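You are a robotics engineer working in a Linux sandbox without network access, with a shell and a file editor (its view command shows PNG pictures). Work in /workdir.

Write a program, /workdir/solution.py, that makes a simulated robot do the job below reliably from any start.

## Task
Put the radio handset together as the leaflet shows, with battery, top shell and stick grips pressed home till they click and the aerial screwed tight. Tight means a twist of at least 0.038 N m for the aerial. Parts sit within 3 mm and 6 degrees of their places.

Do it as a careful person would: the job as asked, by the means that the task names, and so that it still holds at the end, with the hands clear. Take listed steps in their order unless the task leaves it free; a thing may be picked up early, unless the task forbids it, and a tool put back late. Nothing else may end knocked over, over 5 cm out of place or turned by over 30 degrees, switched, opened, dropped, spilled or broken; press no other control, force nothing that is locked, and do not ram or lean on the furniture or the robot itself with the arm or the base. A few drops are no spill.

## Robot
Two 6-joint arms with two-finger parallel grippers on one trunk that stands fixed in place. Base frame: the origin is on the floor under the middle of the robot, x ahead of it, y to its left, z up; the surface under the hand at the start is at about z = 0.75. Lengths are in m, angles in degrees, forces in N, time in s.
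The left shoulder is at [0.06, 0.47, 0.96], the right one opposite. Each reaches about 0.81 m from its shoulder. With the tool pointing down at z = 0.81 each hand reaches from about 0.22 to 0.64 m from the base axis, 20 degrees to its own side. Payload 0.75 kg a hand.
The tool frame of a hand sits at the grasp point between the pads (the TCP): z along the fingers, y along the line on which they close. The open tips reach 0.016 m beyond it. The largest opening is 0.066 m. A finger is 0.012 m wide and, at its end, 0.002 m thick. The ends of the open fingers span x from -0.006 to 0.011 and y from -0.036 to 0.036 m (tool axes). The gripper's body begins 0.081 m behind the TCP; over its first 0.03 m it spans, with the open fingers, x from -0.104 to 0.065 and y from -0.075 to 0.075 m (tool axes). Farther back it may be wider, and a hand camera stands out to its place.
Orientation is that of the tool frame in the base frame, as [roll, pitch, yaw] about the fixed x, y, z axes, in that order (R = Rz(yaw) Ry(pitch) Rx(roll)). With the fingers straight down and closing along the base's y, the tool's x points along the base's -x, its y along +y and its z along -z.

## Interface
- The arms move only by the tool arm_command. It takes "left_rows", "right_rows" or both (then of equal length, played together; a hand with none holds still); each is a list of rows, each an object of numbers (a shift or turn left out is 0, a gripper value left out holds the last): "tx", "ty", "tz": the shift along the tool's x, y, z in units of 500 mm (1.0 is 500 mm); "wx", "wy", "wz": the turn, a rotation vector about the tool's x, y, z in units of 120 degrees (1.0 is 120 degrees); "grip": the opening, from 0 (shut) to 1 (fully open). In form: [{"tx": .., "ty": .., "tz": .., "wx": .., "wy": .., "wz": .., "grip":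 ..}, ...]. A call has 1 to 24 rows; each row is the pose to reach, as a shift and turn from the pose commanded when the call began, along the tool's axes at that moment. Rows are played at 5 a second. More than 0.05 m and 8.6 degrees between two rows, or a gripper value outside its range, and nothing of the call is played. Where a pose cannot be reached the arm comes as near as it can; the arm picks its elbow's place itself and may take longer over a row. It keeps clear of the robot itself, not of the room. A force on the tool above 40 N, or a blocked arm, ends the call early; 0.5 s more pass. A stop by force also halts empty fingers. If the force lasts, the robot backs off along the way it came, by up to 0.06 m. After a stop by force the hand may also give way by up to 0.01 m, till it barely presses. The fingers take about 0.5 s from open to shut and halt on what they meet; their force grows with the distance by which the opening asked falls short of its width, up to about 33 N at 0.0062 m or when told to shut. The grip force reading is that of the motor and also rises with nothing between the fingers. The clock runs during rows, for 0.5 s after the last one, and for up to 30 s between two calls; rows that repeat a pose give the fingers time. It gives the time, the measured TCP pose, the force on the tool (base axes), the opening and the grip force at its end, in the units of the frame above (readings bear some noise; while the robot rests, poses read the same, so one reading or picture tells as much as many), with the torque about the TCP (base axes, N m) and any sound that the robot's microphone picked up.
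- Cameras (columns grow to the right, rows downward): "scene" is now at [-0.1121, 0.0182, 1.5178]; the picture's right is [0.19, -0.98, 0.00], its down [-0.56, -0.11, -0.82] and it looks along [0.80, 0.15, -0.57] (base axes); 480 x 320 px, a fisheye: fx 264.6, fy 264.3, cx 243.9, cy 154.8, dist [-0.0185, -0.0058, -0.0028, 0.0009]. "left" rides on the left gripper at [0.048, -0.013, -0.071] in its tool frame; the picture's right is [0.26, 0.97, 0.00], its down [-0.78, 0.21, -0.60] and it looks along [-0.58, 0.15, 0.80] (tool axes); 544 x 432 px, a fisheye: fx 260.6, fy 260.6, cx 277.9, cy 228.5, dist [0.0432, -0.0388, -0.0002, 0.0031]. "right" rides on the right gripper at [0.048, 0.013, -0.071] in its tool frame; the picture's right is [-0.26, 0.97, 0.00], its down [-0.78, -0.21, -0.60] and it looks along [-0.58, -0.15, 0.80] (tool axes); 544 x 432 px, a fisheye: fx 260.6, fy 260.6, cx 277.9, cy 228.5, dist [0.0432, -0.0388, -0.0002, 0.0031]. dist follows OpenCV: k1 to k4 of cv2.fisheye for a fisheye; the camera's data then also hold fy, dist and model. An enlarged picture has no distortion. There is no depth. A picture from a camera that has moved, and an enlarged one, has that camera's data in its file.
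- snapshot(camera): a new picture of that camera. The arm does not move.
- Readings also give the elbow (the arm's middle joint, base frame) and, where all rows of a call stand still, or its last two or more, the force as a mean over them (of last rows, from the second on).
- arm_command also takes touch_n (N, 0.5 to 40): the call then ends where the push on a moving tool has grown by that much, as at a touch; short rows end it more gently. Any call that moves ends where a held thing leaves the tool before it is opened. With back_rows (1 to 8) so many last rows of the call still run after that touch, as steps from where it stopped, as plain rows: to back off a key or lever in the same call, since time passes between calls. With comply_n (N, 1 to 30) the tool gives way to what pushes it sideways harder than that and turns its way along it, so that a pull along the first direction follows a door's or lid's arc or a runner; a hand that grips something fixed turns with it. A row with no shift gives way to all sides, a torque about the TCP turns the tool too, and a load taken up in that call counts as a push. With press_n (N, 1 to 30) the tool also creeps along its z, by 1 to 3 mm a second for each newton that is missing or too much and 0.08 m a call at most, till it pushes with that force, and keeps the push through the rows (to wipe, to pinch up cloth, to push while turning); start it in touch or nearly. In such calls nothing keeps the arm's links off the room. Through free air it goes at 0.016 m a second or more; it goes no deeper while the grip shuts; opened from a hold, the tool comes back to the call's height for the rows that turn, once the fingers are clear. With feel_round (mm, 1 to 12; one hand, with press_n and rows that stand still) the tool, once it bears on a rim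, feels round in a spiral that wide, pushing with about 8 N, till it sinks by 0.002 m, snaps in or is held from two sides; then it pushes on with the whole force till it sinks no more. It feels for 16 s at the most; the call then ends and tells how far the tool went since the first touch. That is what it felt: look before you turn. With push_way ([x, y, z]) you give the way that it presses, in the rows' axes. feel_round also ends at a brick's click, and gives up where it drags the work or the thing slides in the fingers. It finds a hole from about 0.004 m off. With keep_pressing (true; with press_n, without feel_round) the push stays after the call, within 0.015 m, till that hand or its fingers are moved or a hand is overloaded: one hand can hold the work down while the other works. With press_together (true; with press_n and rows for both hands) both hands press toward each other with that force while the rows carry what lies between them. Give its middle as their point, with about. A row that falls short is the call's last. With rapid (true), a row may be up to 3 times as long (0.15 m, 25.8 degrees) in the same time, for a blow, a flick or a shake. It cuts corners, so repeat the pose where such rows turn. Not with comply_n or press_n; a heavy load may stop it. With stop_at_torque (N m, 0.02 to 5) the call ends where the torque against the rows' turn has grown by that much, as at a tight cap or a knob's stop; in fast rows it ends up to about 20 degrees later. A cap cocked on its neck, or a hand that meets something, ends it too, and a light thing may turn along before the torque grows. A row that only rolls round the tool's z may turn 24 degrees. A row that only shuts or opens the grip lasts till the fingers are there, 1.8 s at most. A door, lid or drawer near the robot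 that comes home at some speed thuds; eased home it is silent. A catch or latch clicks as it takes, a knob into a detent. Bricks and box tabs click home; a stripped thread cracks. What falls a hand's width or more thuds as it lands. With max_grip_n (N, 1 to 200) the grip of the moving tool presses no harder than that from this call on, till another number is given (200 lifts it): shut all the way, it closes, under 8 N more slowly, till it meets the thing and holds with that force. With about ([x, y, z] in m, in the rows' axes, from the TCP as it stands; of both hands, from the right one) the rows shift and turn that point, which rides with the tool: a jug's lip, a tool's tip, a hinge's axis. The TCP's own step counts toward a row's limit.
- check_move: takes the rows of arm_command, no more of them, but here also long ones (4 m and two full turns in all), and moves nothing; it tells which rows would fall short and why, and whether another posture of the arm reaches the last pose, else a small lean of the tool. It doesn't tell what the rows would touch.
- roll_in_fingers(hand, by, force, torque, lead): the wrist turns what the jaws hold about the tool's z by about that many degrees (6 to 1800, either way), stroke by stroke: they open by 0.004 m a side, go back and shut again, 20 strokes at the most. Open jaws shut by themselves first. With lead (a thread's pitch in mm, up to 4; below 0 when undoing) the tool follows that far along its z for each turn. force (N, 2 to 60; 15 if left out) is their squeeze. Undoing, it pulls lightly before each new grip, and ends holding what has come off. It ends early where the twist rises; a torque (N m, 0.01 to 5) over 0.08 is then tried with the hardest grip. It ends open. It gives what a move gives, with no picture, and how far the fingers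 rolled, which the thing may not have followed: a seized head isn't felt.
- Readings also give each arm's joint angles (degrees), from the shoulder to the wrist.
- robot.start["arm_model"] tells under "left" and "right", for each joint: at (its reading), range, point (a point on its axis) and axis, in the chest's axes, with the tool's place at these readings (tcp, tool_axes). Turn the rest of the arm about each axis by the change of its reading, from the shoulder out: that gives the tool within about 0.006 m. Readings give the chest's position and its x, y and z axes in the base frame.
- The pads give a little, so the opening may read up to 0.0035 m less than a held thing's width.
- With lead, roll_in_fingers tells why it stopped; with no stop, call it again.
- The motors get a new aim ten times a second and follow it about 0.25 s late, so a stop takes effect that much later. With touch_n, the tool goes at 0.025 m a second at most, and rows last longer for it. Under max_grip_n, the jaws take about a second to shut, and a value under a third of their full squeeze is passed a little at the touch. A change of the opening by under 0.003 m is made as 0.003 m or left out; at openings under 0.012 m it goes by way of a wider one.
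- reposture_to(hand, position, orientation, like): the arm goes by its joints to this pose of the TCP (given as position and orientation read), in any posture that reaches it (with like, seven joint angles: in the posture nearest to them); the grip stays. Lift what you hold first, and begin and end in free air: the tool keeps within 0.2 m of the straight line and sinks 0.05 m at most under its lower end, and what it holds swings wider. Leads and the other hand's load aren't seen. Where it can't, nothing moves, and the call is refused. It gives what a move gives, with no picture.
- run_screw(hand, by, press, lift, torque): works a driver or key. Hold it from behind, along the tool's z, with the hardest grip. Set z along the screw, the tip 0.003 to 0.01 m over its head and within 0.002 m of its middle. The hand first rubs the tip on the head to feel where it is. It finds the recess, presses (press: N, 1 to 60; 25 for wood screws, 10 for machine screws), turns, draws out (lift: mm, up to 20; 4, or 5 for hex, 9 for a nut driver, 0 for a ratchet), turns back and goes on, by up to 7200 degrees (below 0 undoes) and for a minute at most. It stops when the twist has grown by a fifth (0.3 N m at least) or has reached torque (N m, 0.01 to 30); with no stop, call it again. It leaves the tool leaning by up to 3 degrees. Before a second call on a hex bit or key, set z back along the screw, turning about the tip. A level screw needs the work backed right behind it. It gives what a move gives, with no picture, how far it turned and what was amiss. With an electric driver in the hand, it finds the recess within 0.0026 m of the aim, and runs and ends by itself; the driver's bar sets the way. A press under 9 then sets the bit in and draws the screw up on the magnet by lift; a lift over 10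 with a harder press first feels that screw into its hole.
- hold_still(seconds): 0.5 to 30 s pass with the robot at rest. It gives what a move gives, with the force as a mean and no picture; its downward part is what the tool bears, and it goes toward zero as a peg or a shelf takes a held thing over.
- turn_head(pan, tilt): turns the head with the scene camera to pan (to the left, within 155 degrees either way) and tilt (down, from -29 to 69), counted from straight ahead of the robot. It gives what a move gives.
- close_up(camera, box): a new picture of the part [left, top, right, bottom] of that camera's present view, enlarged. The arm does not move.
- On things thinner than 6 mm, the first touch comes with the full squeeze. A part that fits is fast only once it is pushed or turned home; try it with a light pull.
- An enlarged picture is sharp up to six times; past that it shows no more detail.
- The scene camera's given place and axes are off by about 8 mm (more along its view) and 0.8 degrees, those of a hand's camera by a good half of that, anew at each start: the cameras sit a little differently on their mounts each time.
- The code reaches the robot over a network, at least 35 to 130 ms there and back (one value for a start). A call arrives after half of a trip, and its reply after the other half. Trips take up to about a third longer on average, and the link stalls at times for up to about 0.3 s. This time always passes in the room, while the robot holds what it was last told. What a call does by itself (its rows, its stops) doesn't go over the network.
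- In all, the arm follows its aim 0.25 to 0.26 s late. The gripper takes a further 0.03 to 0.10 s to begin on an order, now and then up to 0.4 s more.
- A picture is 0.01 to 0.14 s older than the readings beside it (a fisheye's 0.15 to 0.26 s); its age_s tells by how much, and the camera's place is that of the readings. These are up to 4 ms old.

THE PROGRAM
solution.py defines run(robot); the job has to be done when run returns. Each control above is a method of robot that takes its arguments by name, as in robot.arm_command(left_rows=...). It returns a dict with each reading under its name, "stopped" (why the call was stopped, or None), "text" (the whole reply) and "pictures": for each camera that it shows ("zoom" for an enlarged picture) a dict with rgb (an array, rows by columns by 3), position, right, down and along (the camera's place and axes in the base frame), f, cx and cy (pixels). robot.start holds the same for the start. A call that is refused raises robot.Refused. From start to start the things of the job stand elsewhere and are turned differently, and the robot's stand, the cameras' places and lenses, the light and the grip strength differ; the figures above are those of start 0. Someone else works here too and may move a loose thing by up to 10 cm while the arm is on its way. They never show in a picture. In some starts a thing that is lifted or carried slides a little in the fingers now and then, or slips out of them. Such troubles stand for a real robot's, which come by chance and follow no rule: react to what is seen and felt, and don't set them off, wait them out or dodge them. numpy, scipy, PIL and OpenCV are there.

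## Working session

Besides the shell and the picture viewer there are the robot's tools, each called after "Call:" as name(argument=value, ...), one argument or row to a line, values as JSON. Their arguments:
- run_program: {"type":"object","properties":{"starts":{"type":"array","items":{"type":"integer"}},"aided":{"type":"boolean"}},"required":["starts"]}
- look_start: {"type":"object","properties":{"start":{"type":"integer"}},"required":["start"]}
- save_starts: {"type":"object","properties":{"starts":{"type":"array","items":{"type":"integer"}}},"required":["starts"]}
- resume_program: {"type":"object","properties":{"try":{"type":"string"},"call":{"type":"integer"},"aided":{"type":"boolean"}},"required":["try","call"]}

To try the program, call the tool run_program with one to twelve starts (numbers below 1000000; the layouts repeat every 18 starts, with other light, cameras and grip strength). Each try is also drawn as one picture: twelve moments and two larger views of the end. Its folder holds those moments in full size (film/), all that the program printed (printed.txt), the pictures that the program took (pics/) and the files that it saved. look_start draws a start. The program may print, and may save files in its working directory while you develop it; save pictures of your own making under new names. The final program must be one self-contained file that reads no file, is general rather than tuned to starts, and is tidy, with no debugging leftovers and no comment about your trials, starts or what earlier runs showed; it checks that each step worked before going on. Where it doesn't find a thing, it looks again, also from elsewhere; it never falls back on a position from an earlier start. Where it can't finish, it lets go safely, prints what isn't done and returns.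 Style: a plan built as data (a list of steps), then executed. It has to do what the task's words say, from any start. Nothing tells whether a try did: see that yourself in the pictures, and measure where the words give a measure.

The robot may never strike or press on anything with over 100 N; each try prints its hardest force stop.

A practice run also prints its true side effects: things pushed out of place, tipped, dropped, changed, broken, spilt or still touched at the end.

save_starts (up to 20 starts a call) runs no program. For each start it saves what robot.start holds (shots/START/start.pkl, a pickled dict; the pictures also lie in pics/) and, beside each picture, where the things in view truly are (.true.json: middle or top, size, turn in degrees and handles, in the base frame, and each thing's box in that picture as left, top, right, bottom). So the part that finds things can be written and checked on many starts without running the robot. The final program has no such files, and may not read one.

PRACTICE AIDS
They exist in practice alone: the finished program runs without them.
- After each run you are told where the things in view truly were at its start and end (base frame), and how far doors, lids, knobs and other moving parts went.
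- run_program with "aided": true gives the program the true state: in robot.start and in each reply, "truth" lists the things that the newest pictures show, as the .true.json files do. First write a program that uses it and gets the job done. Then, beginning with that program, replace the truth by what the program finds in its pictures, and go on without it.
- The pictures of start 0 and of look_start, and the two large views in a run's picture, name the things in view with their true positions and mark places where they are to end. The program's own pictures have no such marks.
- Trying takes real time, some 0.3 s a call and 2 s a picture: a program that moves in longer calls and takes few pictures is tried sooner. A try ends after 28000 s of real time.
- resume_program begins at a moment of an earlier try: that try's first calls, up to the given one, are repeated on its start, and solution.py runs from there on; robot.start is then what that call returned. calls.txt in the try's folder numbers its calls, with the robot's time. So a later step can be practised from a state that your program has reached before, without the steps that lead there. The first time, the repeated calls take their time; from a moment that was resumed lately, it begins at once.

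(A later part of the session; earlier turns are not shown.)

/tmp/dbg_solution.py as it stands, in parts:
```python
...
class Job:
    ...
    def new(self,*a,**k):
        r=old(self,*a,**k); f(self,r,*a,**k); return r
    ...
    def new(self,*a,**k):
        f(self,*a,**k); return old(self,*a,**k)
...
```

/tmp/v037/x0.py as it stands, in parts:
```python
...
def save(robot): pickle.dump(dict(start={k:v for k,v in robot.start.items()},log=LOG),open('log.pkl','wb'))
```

Call:
run_program(
  starts=[600,601,602,603,604,605,606,607,608,609,610,611],
)

```text
start 600: the program ran to its end; ended at 817 s after 468 calls; force stops 0; side effects: none; picture: runs/048_start600/film.png
truly, at the start (base frame, m): circuit board middle [0.45, 0.17, 0.786], turned -90.0 degrees; block battery middle [0.329, 0.098, 0.773], turned -52.0 degrees; top shell middle [0.455, -0.215, 0.771], turned -88.0 degrees; stick grip middle [0.392, 0.194, 0.773], turned 36.0 degrees; stick grip middle [0.3, -0.204, 0.773], turned 33.0 degrees; aerial middle [0.375, -0.222, 0.822], turned -90.0 degrees; lower shell middle [0.415, 0.0, 0.781], turned -90.0 degrees; handset job board middle [0.405, 0.0, 0.761], turned -90.0 degrees; artificial plant middle [0.633, -0.066, 0.781], turned -129.0 degrees; plush flower middle [0.642, -0.199, 0.768]; radio handset leaflet middle [0.666, 0.387, 0.883], turned -88.0 degrees
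truly, at the end (base frame, m): circuit board middle [0.415, -0.02, 0.789], turned -90.0 degrees; lamp button middle [0.415, -0.021, 0.788], turned 61.0 degrees; block battery middle [0.415, 0.049, 0.776], turned -90.0 degrees; top shell middle [0.415, 0.0, 0.785], turned -90.0 degrees; stick grip middle [0.415, 0.003, 0.805], turned -43.0 degrees; stick grip middle [0.415, -0.043, 0.805], turned 137.0 degrees; aerial middle [0.415, -0.069, 0.851], turned -91.0 degrees
truly, parts that move: light button slides from 0 (shut) to 3 (open) mm: -0 at the start, -0 to -0 on the way, -0 at the end; drive stick turns from 0 (shut) to 25 (open) degrees: -0 at the start, -0 to -0 on the way, -0 at the end; front wheels turns from 0 (shut) to 360 (open) degrees: 0 at the start, 0 to 0 on the way, 0 at the end; rear wheels turns from 0 (shut) to 360 (open) degrees: 0 at the start, 0 to 0 on the way, 0 at the end
click battery: the battery is not where it was
click battery: the hand's camera does not find the handset
The aerial bears a twist of 0.051 N m.
The handset is put together.

start 601: the program ran to its end; ended at 934 s after 534 calls; force stops 0; side effects: none; picture: runs/048_start601/film.png
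truly, at the start (base frame, m): circuit board middle [0.4, 0.22, 0.786], turned -90.0 degrees; lamp button middle [0.271, -0.121, 0.773], turned -163.0 degrees; block battery middle [0.269, 0.162, 0.773], turned 122.0 degrees; top shell middle [0.399, -0.223, 0.769], turned -68.0 degrees; stick grip middle [0.449, 0.008, 0.773], turned 119.0 degrees; stick grip middle [0.266, -0.243, 0.759], turned -171.0 degrees; aerial middle [0.325, -0.172, 0.822], turned -90.0 degrees; lower shell middle [0.365, 0.05, 0.781], turned -90.0 degrees; handset job board middle [0.355, 0.05, 0.761], turned -90.0 degrees; artificial plant middle [0.583, -0.016, 0.781], turned -129.0 degrees; plush flower middle [0.592, -0.149, 0.768]; radio handset leaflet middle [0.613, 0.433, 0.883], turned -88.0 degrees; striped plush pig middle [0.684, -0.151, 0.776]
truly, at the end (base frame, m): circuit board middle [0.365, 0.029, 0.789], turned -90.0 degrees; lamp button middle [0.365, 0.029, 0.788], turned -74.0 degrees; block battery middle [0.365, 0.099, 0.776], turned -90.0 degrees; top shell middle [0.365, 0.05, 0.785], turned -90.0 degrees; stick grip middle [0.365, 0.052, 0.805], turned 105.0 degrees; stick grip middle [0.365, 0.006, 0.805], turned -66.0 degrees; aerial middle [0.365, -0.019, 0.851], turned -75.0 degrees
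truly, parts that move: drive stick turns from 0 (shut) to 25 (open) degrees: -0 at the start, -0 to -0 on the way, -0 at the end; front wheels turns from 0 (shut) to 360 (open) degrees: 0 at the start, 0 to 0 on the way, 0 at the end
lay lamp button: the lamp button is not where it was
lay lamp button: the lamp button does not go into its place
The aerial bears a twist of 0.055 N m.
The handset is put together.

start 602: the program ran to its end; ended at 683 s after 393 calls; force stops 0; side effects: none; picture: runs/048_start602/film.png
truly, at the start (base frame, m): circuit board middle [0.4, 0.12, 0.786], turned -90.0 degrees; lamp button middle [0.446, 0.043, 0.773], turned -18.0 degrees; block battery middle [0.266, -0.08, 0.773], turned 76.0 degrees; top shell middle [0.43, -0.239, 0.771], turned 69.0 degrees; stick grip middle [0.25, 0.003, 0.773], turned -144.0 degrees; stick grip middle [0.288, -0.34, 0.759], turned -45.0 degrees; aerial middle [0.325, -0.272, 0.822], turned -90.0 degrees; lower shell middle [0.365, -0.05, 0.781], turned -90.0 degrees; handset job board middle [0.355, -0.05, 0.761], turned -90.0 degrees; plush flower middle [0.592, -0.249, 0.768]; radio handset leaflet middle [0.61, 0.341, 0.883], turned -86.0 degrees; artificial plant middle [0.583, -0.116, 0.781], turned -129.0 degrees
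truly, at the end (base frame, m): circuit board middle [0.365, -0.071, 0.789], turned -90.0 degrees; lamp button middle [0.365, -0.071, 0.788], turned -31.0 degrees; block battery middle [0.365, -0.001, 0.776], turned -90.0 degrees; top shell middle [0.365, -0.05, 0.785], turned -90.0 degrees; stick grip middle [0.365, -0.094, 0.805], turned -174.0 degrees; stick grip middle [0.365, -0.048, 0.805], turned -1.0 degrees; aerial middle [0.365, -0.119, 0.851], turned -91.0 degrees
truly, parts that move: drive stick turns from 0 (shut) to 25 (open) degrees: -0 at the start, -0 to -0 on the way, -0 at the end; front wheels turns from 0 (shut) to 360 (open) degrees: 0 at the start, 0 to 0 on the way, 0 at the end
The aerial bears a twist of 0.066 N m.
The handset is put together.

start 603: the program ran to its end; ended at 805 s after 494 calls; force stops 1, the hardest at 40 N; side effects: none; picture: runs/048_start603/film.png
truly, at the start (base frame, m): circuit board middle [0.45, 0.22, 0.786], turned -90.0 degrees; lamp button middle [0.298, -0.086, 0.773], turned 119.0 degrees; block battery middle [0.5, 0.099, 0.773], turned -132.0 degrees; top shell middle [0.481, -0.224, 0.769], turned 139.0 degrees; stick grip middle [0.32, 0.122, 0.773], turned 120.0 degrees; stick grip middle [0.288, 0.062, 0.773], turned 90.0 degrees; aerial middle [0.375, -0.172, 0.822], turned -90.0 degrees; lower shell middle [0.415, 0.05, 0.781], turned -90.0 degrees; handset job board middle [0.405, 0.05, 0.761], turned -90.0 degrees; radio handset leaflet middle [0.657, 0.428, 0.883], turned -90.0 degrees; artificial plant middle [0.633, -0.016, 0.781], turned -129.0 degrees; plush flower middle [0.642, -0.149, 0.768]
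truly, at the end (base frame, m): circuit board middle [0.415, 0.029, 0.789], turned -90.0 degrees; lamp button middle [0.415, 0.029, 0.788], turned 146.0 degrees; block battery middle [0.415, 0.099, 0.776], turned -90.0 degrees; top shell middle [0.415, 0.05, 0.785], turned -90.0 degrees; stick grip middle [0.415, 0.052, 0.805], turned 133.0 degrees; stick grip middle [0.415, 0.006, 0.805], turned 74.0 degrees; aerial middle [0.415, -0.019, 0.851], turned -83.0 degrees
truly, parts that move: drive stick turns from 0 (shut) to 25 (open) degrees: -0 at the start, -0 to -0 on the way, -0 at the end; front wheels turns from 0 (shut) to 360 (open) degrees: 0 at the start, 0 to 0 on the way, 0 at the end; rear wheels turns from 0 (shut) to 360 (open) degrees: 0 at the start, 0 to 0 on the way, 0 at the end
click second stick grip: the second stick grip does not click home
The aerial bears a twist of 0.053 N m.
The handset is put together.

start 604: the program ran to its end; ended at 694 s after 412 calls; force stops 0; side effects: none; picture: runs/048_start604/film.png
truly, at the start (base frame, m): circuit board middle [0.4, 0.22, 0.786], turned -90.0 degrees; lamp button middle [0.283, -0.041, 0.773], turned 23.0 degrees; block battery middle [0.477, 0.218, 0.773], turned -29.0 degrees; top shell middle [0.45, -0.181, 0.771], turned -23.0 degrees; stick grip middle [0.279, -0.223, 0.759], turned 30.0 degrees; stick grip middle [0.424, 0.012, 0.773], turned -149.0 degrees; aerial middle [0.325, -0.172, 0.822], turned -90.0 degrees; lower shell middle [0.365, 0.05, 0.781], turned -90.0 degrees; handset job board middle [0.355, 0.05, 0.761], turned -90.0 degrees; artificial plant middle [0.583, -0.016, 0.781], turned -129.0 degrees; radio handset leaflet middle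 [0.627, 0.432, 0.883], turned -90.0 degrees; plush flower middle [0.592, -0.149, 0.768]; plush puppy middle [0.74, -0.019, 0.768]
truly, at the end (base frame, m): circuit board middle [0.365, 0.03, 0.789], turned -90.0 degrees; lamp button middle [0.365, 0.03, 0.788], turned 38.0 degrees; block battery middle [0.365, 0.099, 0.776], turned -90.0 degrees; top shell middle [0.365, 0.05, 0.785], turned -90.0 degrees; stick grip middle [0.365, 0.007, 0.805], turned -1.0 degrees; stick grip middle [0.365, 0.053, 0.805], turned -149.0 degrees; aerial middle [0.365, -0.019, 0.851], turned -76.0 degrees
truly, parts that move: front wheels turns from 0 (shut) to 360 (open) degrees: 0 at the start, 0 to 0 on the way, 0 at the end; drive stick turns from 0 (shut) to 25 (open) degrees: -0 at the start, -0 to -0 on the way, -0 at the end; light button slides from 0 (shut) to 3 (open) mm: -0 at the start, -0 to -0 on the way, -0 at the end
The aerial bears a twist of 0.048 N m.
The handset is put together.

start 605: the program ran to its end; ended at 738 s after 435 calls; force stops 0; side effects: none; picture: runs/048_start605/film.png
truly, at the start (base frame, m): circuit board middle [0.5, 0.27, 0.786], turned -90.0 degrees; lamp button middle [0.55, -0.094, 0.773], turned -139.0 degrees; block battery middle [0.576, 0.306, 0.773], turned -166.0 degrees; top shell middle [0.423, -0.218, 0.757], turned 8.0 degrees; stick grip middle [0.339, 0.279, 0.773], turned -91.0 degrees; stick grip middle [0.533, 0.037, 0.773], turned -71.0 degrees; aerial middle [0.425, -0.122, 0.822], turned -90.0 degrees; lower shell middle [0.465, 0.1, 0.781], turned -90.0 degrees; handset job board middle [0.455, 0.1, 0.761], turned -90.0 degrees; artificial plant middle [0.683, 0.034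, 0.781], turned -129.0 degrees; plush flower middle [0.692, -0.099, 0.768]; radio handset leaflet middle [0.726, 0.5, 0.883], turned -90.0 degrees
truly, at the end (base frame, m): circuit board middle [0.465, 0.079, 0.789], turned -90.0 degrees; lamp button middle [0.465, 0.079, 0.788], turned -138.0 degrees; block battery middle [0.465, 0.149, 0.776], turned -90.0 degrees; top shell middle [0.465, 0.1, 0.785], turned -90.0 degrees; stick grip middle [0.465, 0.056, 0.805], turned 179.0 degrees; stick grip middle [0.465, 0.102, 0.805], turned -124.0 degrees; aerial middle [0.465, 0.031, 0.851], turned -134.0 degrees
truly, parts that move: drive stick turns from 0 (shut) to 25 (open) degrees: -0 at the start, -0 to -0 on the way, -0 at the end; front wheels turns from 0 (shut) to 360 (open) degrees: 0 at the start, 0 to 0 on the way, 0 at the end; rear wheels turns from 0 (shut) to 360 (open) degrees: 0 at the start, 0 to 0 on the way, 0 at the end; light button slides from 0 (shut) to 3 (open) mm: -0 at the start, -0 to -0 on the way, -0 at the end
The aerial bears a twist of 0.076 N m.
The handset is put together.

start 606: the program ran to its end; ended at 695 s after 415 calls; force stops 0; side effects: none; picture: runs/048_start606/film.png
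truly, at the start (base frame, m): circuit board middle [0.45, 0.12, 0.786], turned -90.0 degrees; lamp button middle [0.309, -0.021, 0.773], turned 132.0 degrees; block battery middle [0.354, 0.141, 0.773], turned 14.0 degrees; top shell middle [0.47, -0.29, 0.771], turned -96.0 degrees; stick grip middle [0.305, 0.152, 0.773], turned 79.0 degrees; stick grip middle [0.394, -0.318, 0.759], turned 100.0 degrees; aerial middle [0.375, -0.272, 0.822], turned -90.0 degrees; lower shell middle [0.415, -0.05, 0.781], turned -90.0 degrees; handset job board middle [0.405, -0.05, 0.761], turned -90.0 degrees; artificial plant middle [0.633, -0.116, 0.781], turned -129.0 degrees; plush flower middle [0.642, -0.249, 0.768]; striped plush pig middle [0.734, -0.251, 0.776]; radio handset leaflet middle [0.675, 0.318, 0.883], turned -90.0 degrees
truly, at the end (base frame, m): circuit board middle [0.415, -0.071, 0.789], turned -90.0 degrees; lamp button middle [0.415, -0.071, 0.788], turned 119.0 degrees; block battery middle [0.415, -0.001, 0.776], turned -90.0 degrees; top shell middle [0.415, -0.05, 0.785], turned -90.0 degrees; stick grip middle [0.415, -0.048, 0.805], turned 137.0 degrees; stick grip middle [0.415, -0.094, 0.805], turned 160.0 degrees; aerial middle [0.415, -0.119, 0.851], turned -75.0 degrees
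truly, parts that move: light button slides from 0 (shut) to 3 (open) mm: -0 at the start, -0 to -0 on the way, -0 at the end; drive stick turns from 0 (shut) to 25 (open) degrees: -0 at the start, -0 to -0 on the way, -0 at the end; front wheels turns from 0 (shut) to 360 (open) degrees: 0 at the start, 0 to 0 on the way, 0 at the end; rear wheels turns from 0 (shut) to 360 (open) degrees: 0 at the start, 0 to 0 on the way, 0 at the end
The aerial bears a twist of 0.049 N m.
The handset is put together.

start 607: the program ran to its end; ended at 800 s after 447 calls; force stops 0; side effects: none; picture: runs/048_start607/film.png
truly, at the start (base frame, m): circuit board middle [0.4, 0.12, 0.786], turned -90.0 degrees; lamp button middle [0.298, -0.284, 0.773], turned 80.0 degrees; block battery middle [0.445, -0.113, 0.773], turned 40.0 degrees; top shell middle [0.402, -0.312, 0.771], turned 71.0 degrees; stick grip middle [0.499, -0.245, 0.759], turned -9.0 degrees; stick grip middle [0.255, -0.157, 0.773], turned -168.0 degrees; aerial middle [0.325, -0.272, 0.822], turned -90.0 degrees; lower shell middle [0.365, -0.05, 0.781], turned -90.0 degrees; handset job board middle [0.355, -0.05, 0.761], turned -90.0 degrees
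truly, at the end (base frame, m): circuit board middle [0.365, -0.071, 0.789], turned -90.0 degrees; lamp button middle [0.365, -0.07, 0.788], turned -146.0 degrees; block battery middle [0.365, -0.001, 0.776], turned -90.0 degrees; top shell middle [0.365, -0.05, 0.785], turned -91.0 degrees; stick grip middle [0.365, -0.094, 0.805], turned 36.0 degrees; stick grip middle [0.365, -0.048, 0.805], turned -168.0 degrees; aerial middle [0.365, -0.119, 0.851], turned -90.0 degrees
truly, parts that move: drive stick turns from 0 (shut) to 25 (open) degrees: -0 at the start, -0 to -0 on the way, -0 at the end; front wheels turns from 0 (shut) to 360 (open) degrees: 0 at the start, 0 to 0 on the way, 0 at the end; rear wheels turns from 0 (shut) to 360 (open) degrees: 0 at the start, 0 to 0 on the way, 0 at the end
The aerial bears a twist of 0.069 N m.
The handset is put together.

start 608: the program ran to its end; ended at 786 s after 466 calls; force stops 0; side effects: none; picture: runs/048_start608/film.png
truly, at the start (base frame, m): circuit board middle [0.4, 0.27, 0.786], turned -90.0 degrees; lamp button middle [0.25, -0.021, 0.773], turned 110.0 degrees; block battery middle [0.507, 0.177, 0.759], turned -128.0 degrees; top shell middle [0.43, -0.072, 0.771], turned -90.0 degrees; stick grip middle [0.424, -0.177, 0.759], turned 78.0 degrees; stick grip middle [0.35, -0.044, 0.773], turned 99.0 degrees; aerial middle [0.325, -0.122, 0.822], turned -90.0 degrees; radio handset leaflet middle [0.605, 0.493, 0.883], turned -89.0 degrees; lower shell middle [0.365, 0.1, 0.781], turned -90.0 degrees; handset job board middle [0.355, 0.1, 0.761], turned -90.0 degrees; artificial plant middle [0.583, 0.034, 0.781], turned -129.0 degrees; plush flower middle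 [0.592, -0.099, 0.768]
truly, at the end (base frame, m): circuit board middle [0.365, 0.078, 0.789], turned -90.0 degrees; lamp button middle [0.366, 0.078, 0.788], turned 146.0 degrees; block battery middle [0.365, 0.149, 0.776], turned -90.0 degrees; top shell middle [0.365, 0.1, 0.785], turned -90.0 degrees; stick grip middle [0.366, 0.055, 0.805], turned 49.0 degrees; stick grip middle [0.365, 0.101, 0.805], turned 114.0 degrees; aerial middle [0.365, 0.031, 0.851], turned -107.0 degrees; radio handset leaflet middle [0.605, 0.493, 0.883], turned -89.0 degrees
truly, parts that move: drive stick turns from 0 (shut) to 25 (open) degrees: -0 at the start, -0 to -0 on the way, -0 at the end; front wheels turns from 0 (shut) to 360 (open) degrees: 0 at the start, 0 to 0 on the way, 0 at the end; rear wheels turns from 0 (shut) to 360 (open) degrees: 0 at the start, 0 to 0 on the way, 0 at the end
The aerial bears a twist of 0.059 N m.
The handset is put together.

start 609: the program ran to its end; ended at 827 s after 473 calls; force stops 0; side effects: none; picture: runs/048_start609/film.png
truly, at the start (base frame, m): circuit board middle [0.5, 0.12, 0.786], turned -90.0 degrees; lamp button middle [0.415, 0.045, 0.773], turned 18.0 degrees; block battery middle [0.421, 0.105, 0.773], turned -117.0 degrees; top shell middle [0.548, -0.329, 0.764], turned 42.0 degrees; stick grip middle [0.404, -0.124, 0.773], turned -158.0 degrees; stick grip middle [0.336, 0.082, 0.773], turned 62.0 degrees; aerial middle [0.425, -0.272, 0.822], turned -90.0 degrees; lower shell middle [0.465, -0.05, 0.781], turned -90.0 degrees; handset job board middle [0.455, -0.05, 0.761], turned -90.0 degrees
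truly, at the end (base frame, m): circuit board middle [0.464, -0.071, 0.789], turned -90.0 degrees; lamp button middle [0.465, -0.071, 0.788], turned 40.0 degrees; block battery middle [0.465, -0.001, 0.776], turned -90.0 degrees; top shell middle [0.465, -0.05, 0.785], turned -90.0 degrees; stick grip middle [0.465, -0.048, 0.805], turned -158.0 degrees; stick grip middle [0.464, -0.094, 0.805], turned 48.0 degrees; aerial middle [0.465, -0.119, 0.851], turned -92.0 degrees
truly, parts that move: drive stick turns from 0 (shut) to 25 (open) degrees: -0 at the start, -0 to -0 on the way, -0 at the end; light button slides from 0 (shut) to 3 (open) mm: -0 at the start, -0 to -0 on the way, -0 at the end; front wheels turns from 0 (shut) to 360 (open) degrees: 0 at the start, 0 to 0 on the way, 0 at the end; rear wheels turns from 0 (shut) to 360 (open) degrees: 0 at the start, 0 to 0 on the way, 0 at the end
The aerial bears a twist of 0.072 N m.
The handset is put together.

start 610: the program ran to its end; ended at 736 s after 446 calls; force stops 0; side effects: none; picture: runs/048_start610/film.png
truly, at the start (base frame, m): circuit board middle [0.4, 0.22, 0.786], turned -90.0 degrees; lamp button middle [0.375, -0.056, 0.773], turned -157.0 degrees; block battery middle [0.466, 0.26, 0.773], turned 24.0 degrees; top shell middle [0.43, -0.122, 0.771], turned -90.0 degrees; stick grip middle [0.39, -0.251, 0.759], turned -169.0 degrees; stick grip middle [0.495, -0.196, 0.759], turned 25.0 degrees; aerial middle [0.325, -0.172, 0.822], turned -90.0 degrees; plush flower middle [0.592, -0.149, 0.768]; lower shell middle [0.365, 0.05, 0.781], turned -90.0 degrees; handset job board middle [0.355, 0.05, 0.761], turned -90.0 degrees; artificial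 plant middle [0.583, -0.016, 0.781], turned -129.0 degrees; striped plush pig middle [0.684, -0.151, 0.776]; drive stick middle [0.712, -0.204, 0.787], turned to -0.0 degrees (shut 0.0, open 25.0); remote control middle [0.741, -0.171, 0.761], turned -136.0 degrees; plush puppy middle [0.74, -0.019, 0.768]; radio car middle [0.74, -0.347, 0.777], turned 72.0 degrees
truly, at the end (base frame, m): circuit board middle [0.365, 0.03, 0.789], turned -90.0 degrees; lamp button middle [0.365, 0.03, 0.788], turned -173.0 degrees; block battery middle [0.365, 0.099, 0.776], turned -90.0 degrees; top shell middle [0.365, 0.05, 0.785], turned -90.0 degrees; stick grip middle [0.365, 0.007, 0.805], turned 160.0 degrees; stick grip middle [0.365, 0.053, 0.805], turned 83.0 degrees; aerial middle [0.365, -0.019, 0.851], turned -76.0 degrees; radio handset leaflet middle [0.613, 0.453, 0.883], turned -88.0 degrees
truly, parts that move: drive stick turns from 0 (shut) to 25 (open) degrees: -0 at the start, -0 to -0 on the way, -0 at the end; light button slides from 0 (shut) to 3 (open) mm: -0 at the start, -0 to -0 on the way, -0 at the end; front wheels turns from 0 (shut) to 360 (open) degrees: 0 at the start, 0 to 0 on the way, 0 at the end; rear wheels turns from 0 (shut) to 360 (open) degrees: 0 at the start, 0 to 0 on the way, 0 at the end
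The aerial bears a twist of 0.059 N m.
The handset is put together.

start 611: the program ran to its end; ended at 718 s after 418 calls; force stops 0; side effects: none; picture: runs/048_start611/film.png
truly, at the start (base frame, m): circuit board middle [0.4, 0.22, 0.786], turned -90.0 degrees; lamp button middle [0.304, -0.112, 0.773], turned -52.0 degrees; block battery middle [0.257, 0.04, 0.773], turned -95.0 degrees; top shell middle [0.413, -0.143, 0.771], turned -56.0 degrees; stick grip middle [0.278, -0.007, 0.773], turned -177.0 degrees; stick grip middle [0.373, -0.252, 0.759], turned -137.0 degrees; aerial middle [0.325, -0.172, 0.822], turned -90.0 degrees; lower shell middle [0.365, 0.05, 0.781], turned -90.0 degrees; handset job board middle [0.355, 0.05, 0.761], turned -90.0 degrees; artificial plant middle [0.583, -0.016, 0.781], turned -129.0 degrees
truly, at the end (base frame, m): circuit board middle [0.365, 0.029, 0.789], turned -90.0 degrees; lamp button middle [0.365, 0.029, 0.788], turned 37.0 degrees; block battery middle [0.365, 0.099, 0.776], turned -90.0 degrees; top shell middle [0.365, 0.05, 0.785], turned -91.0 degrees; stick grip middle [0.365, 0.052, 0.805], turned -164.0 degrees; stick grip middle [0.365, 0.006, 0.805], turned 117.0 degrees; aerial middle [0.365, -0.019, 0.851], turned -76.0 degrees
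truly, parts that move: drive stick turns from 0 (shut) to 25 (open) degrees: -0 at the start, -0 to -0 on the way, -0 at the end; front wheels turns from 0 (shut) to 360 (open) degrees: 0 at the start, 0 to 0 on the way, 0 at the end; rear wheels turns from 0 (shut) to 360 (open) degrees: 0 at the start, 0 to 0 on the way, 0 at the end
The aerial bears a twist of 0.062 N m.
The handset is put together.
```

```bash
cd /workdir; ls runs/048_start600/film; python3 - <<'E'
from PIL import Image
import glob
ims=[Image.open(f) for f in sorted(glob.glob('/workdir/runs/048_*/film.png'))]
print(ims[0].size)
E
```

```text
00_0s.png
01_30s.png
02_69s.png
03_103s.png
04_133s.png
05_192s.png
06_246s.png
07_344s.png
08_434s.png
09_549s.png
10_760s.png
11_817s.png
(1280, 1000)
```

View /workdir/runs/048_start603/film.png

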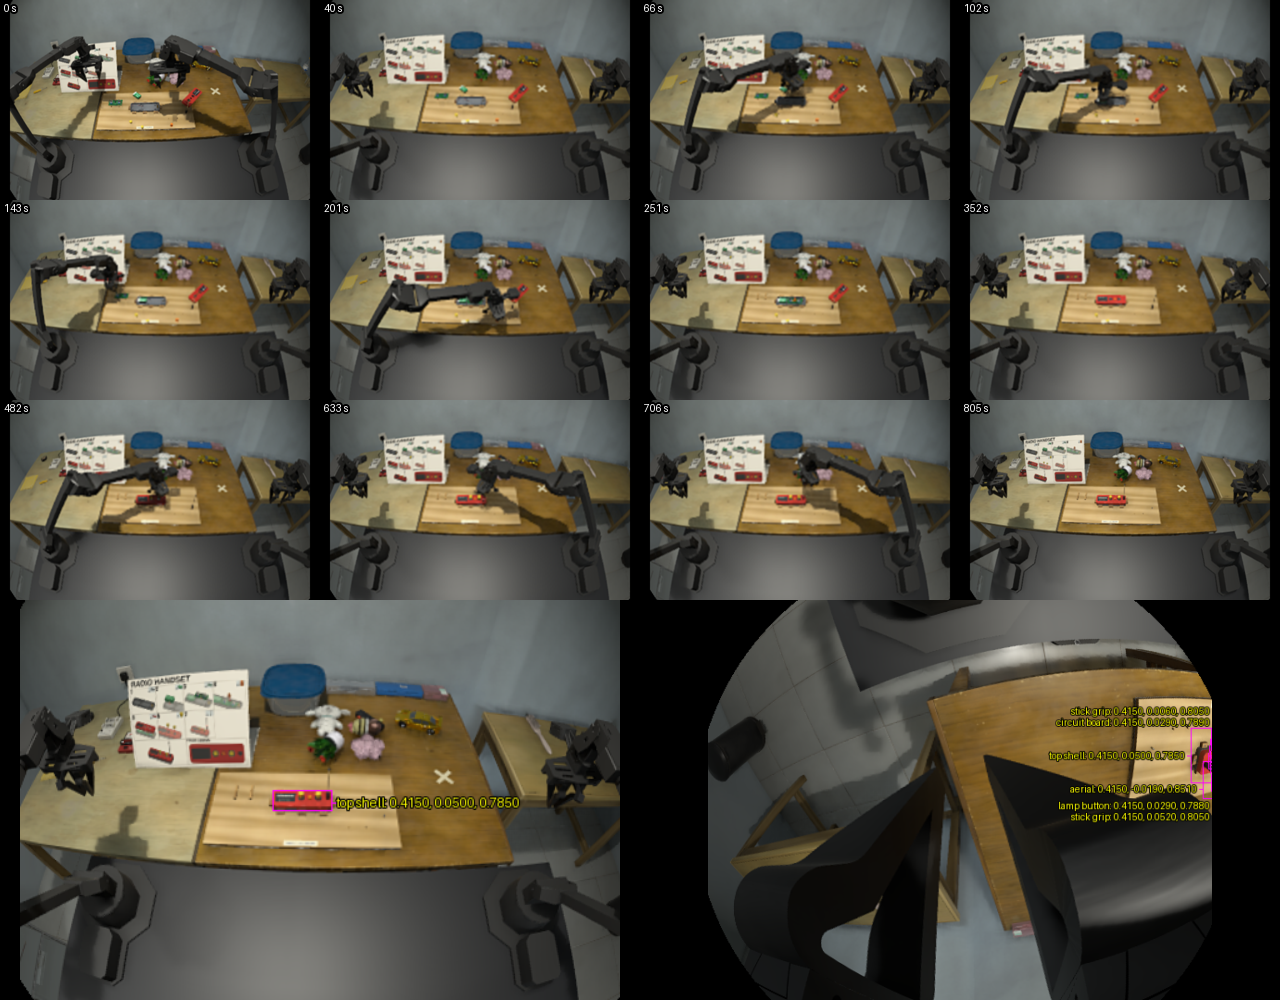

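```bash
cd /workdir; python3 - <<'E'
from PIL import Image, ImageDraw
import glob
W=Image.new('RGB',(4*400,3*330))
for k,d in enumerate(sorted(glob.glob('/workdir/runs/048_*'))):
    fs=sorted(glob.glob(d+'/pics/*_zoom.png'),key=lambda f:int(f.split('/')[-1].split('_')[0]))
    im=Image.open(fs[-2]).convert('RGB').rotate(180); im.thumbnail((400,330)); ImageDraw.Draw(im).text((3,3),d[-3:],fill=(255,255,0))
    W.paste(im,(k%4*400,k//4*330))
W.save('/workdir/m.png')
E
ls runs/048_start603; tail -5 runs/048_start603/calls.txt; cat runs/048_start60[013]/printed.txt | cut -c1-200
```

```text
calls.txt
film
film.png
pics
printed.txt
solution.py
490 795.8 s close_up
491 795.9 s close_up
492 799.5 s arm_command
493 800.4 s arm_command
494 805.5 s arm_command
click battery: the battery is not where it was
click battery: the hand's camera does not find the handset
The aerial bears a twist of 0.051 N m.
The handset is put together.
lay lamp button: the lamp button is not where it was
lay lamp button: the lamp button does not go into its place
The aerial bears a twist of 0.055 N m.
The handset is put together.
click second stick grip: the second stick grip does not click home
The aerial bears a twist of 0.053 N m.
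The handset is put together.
```

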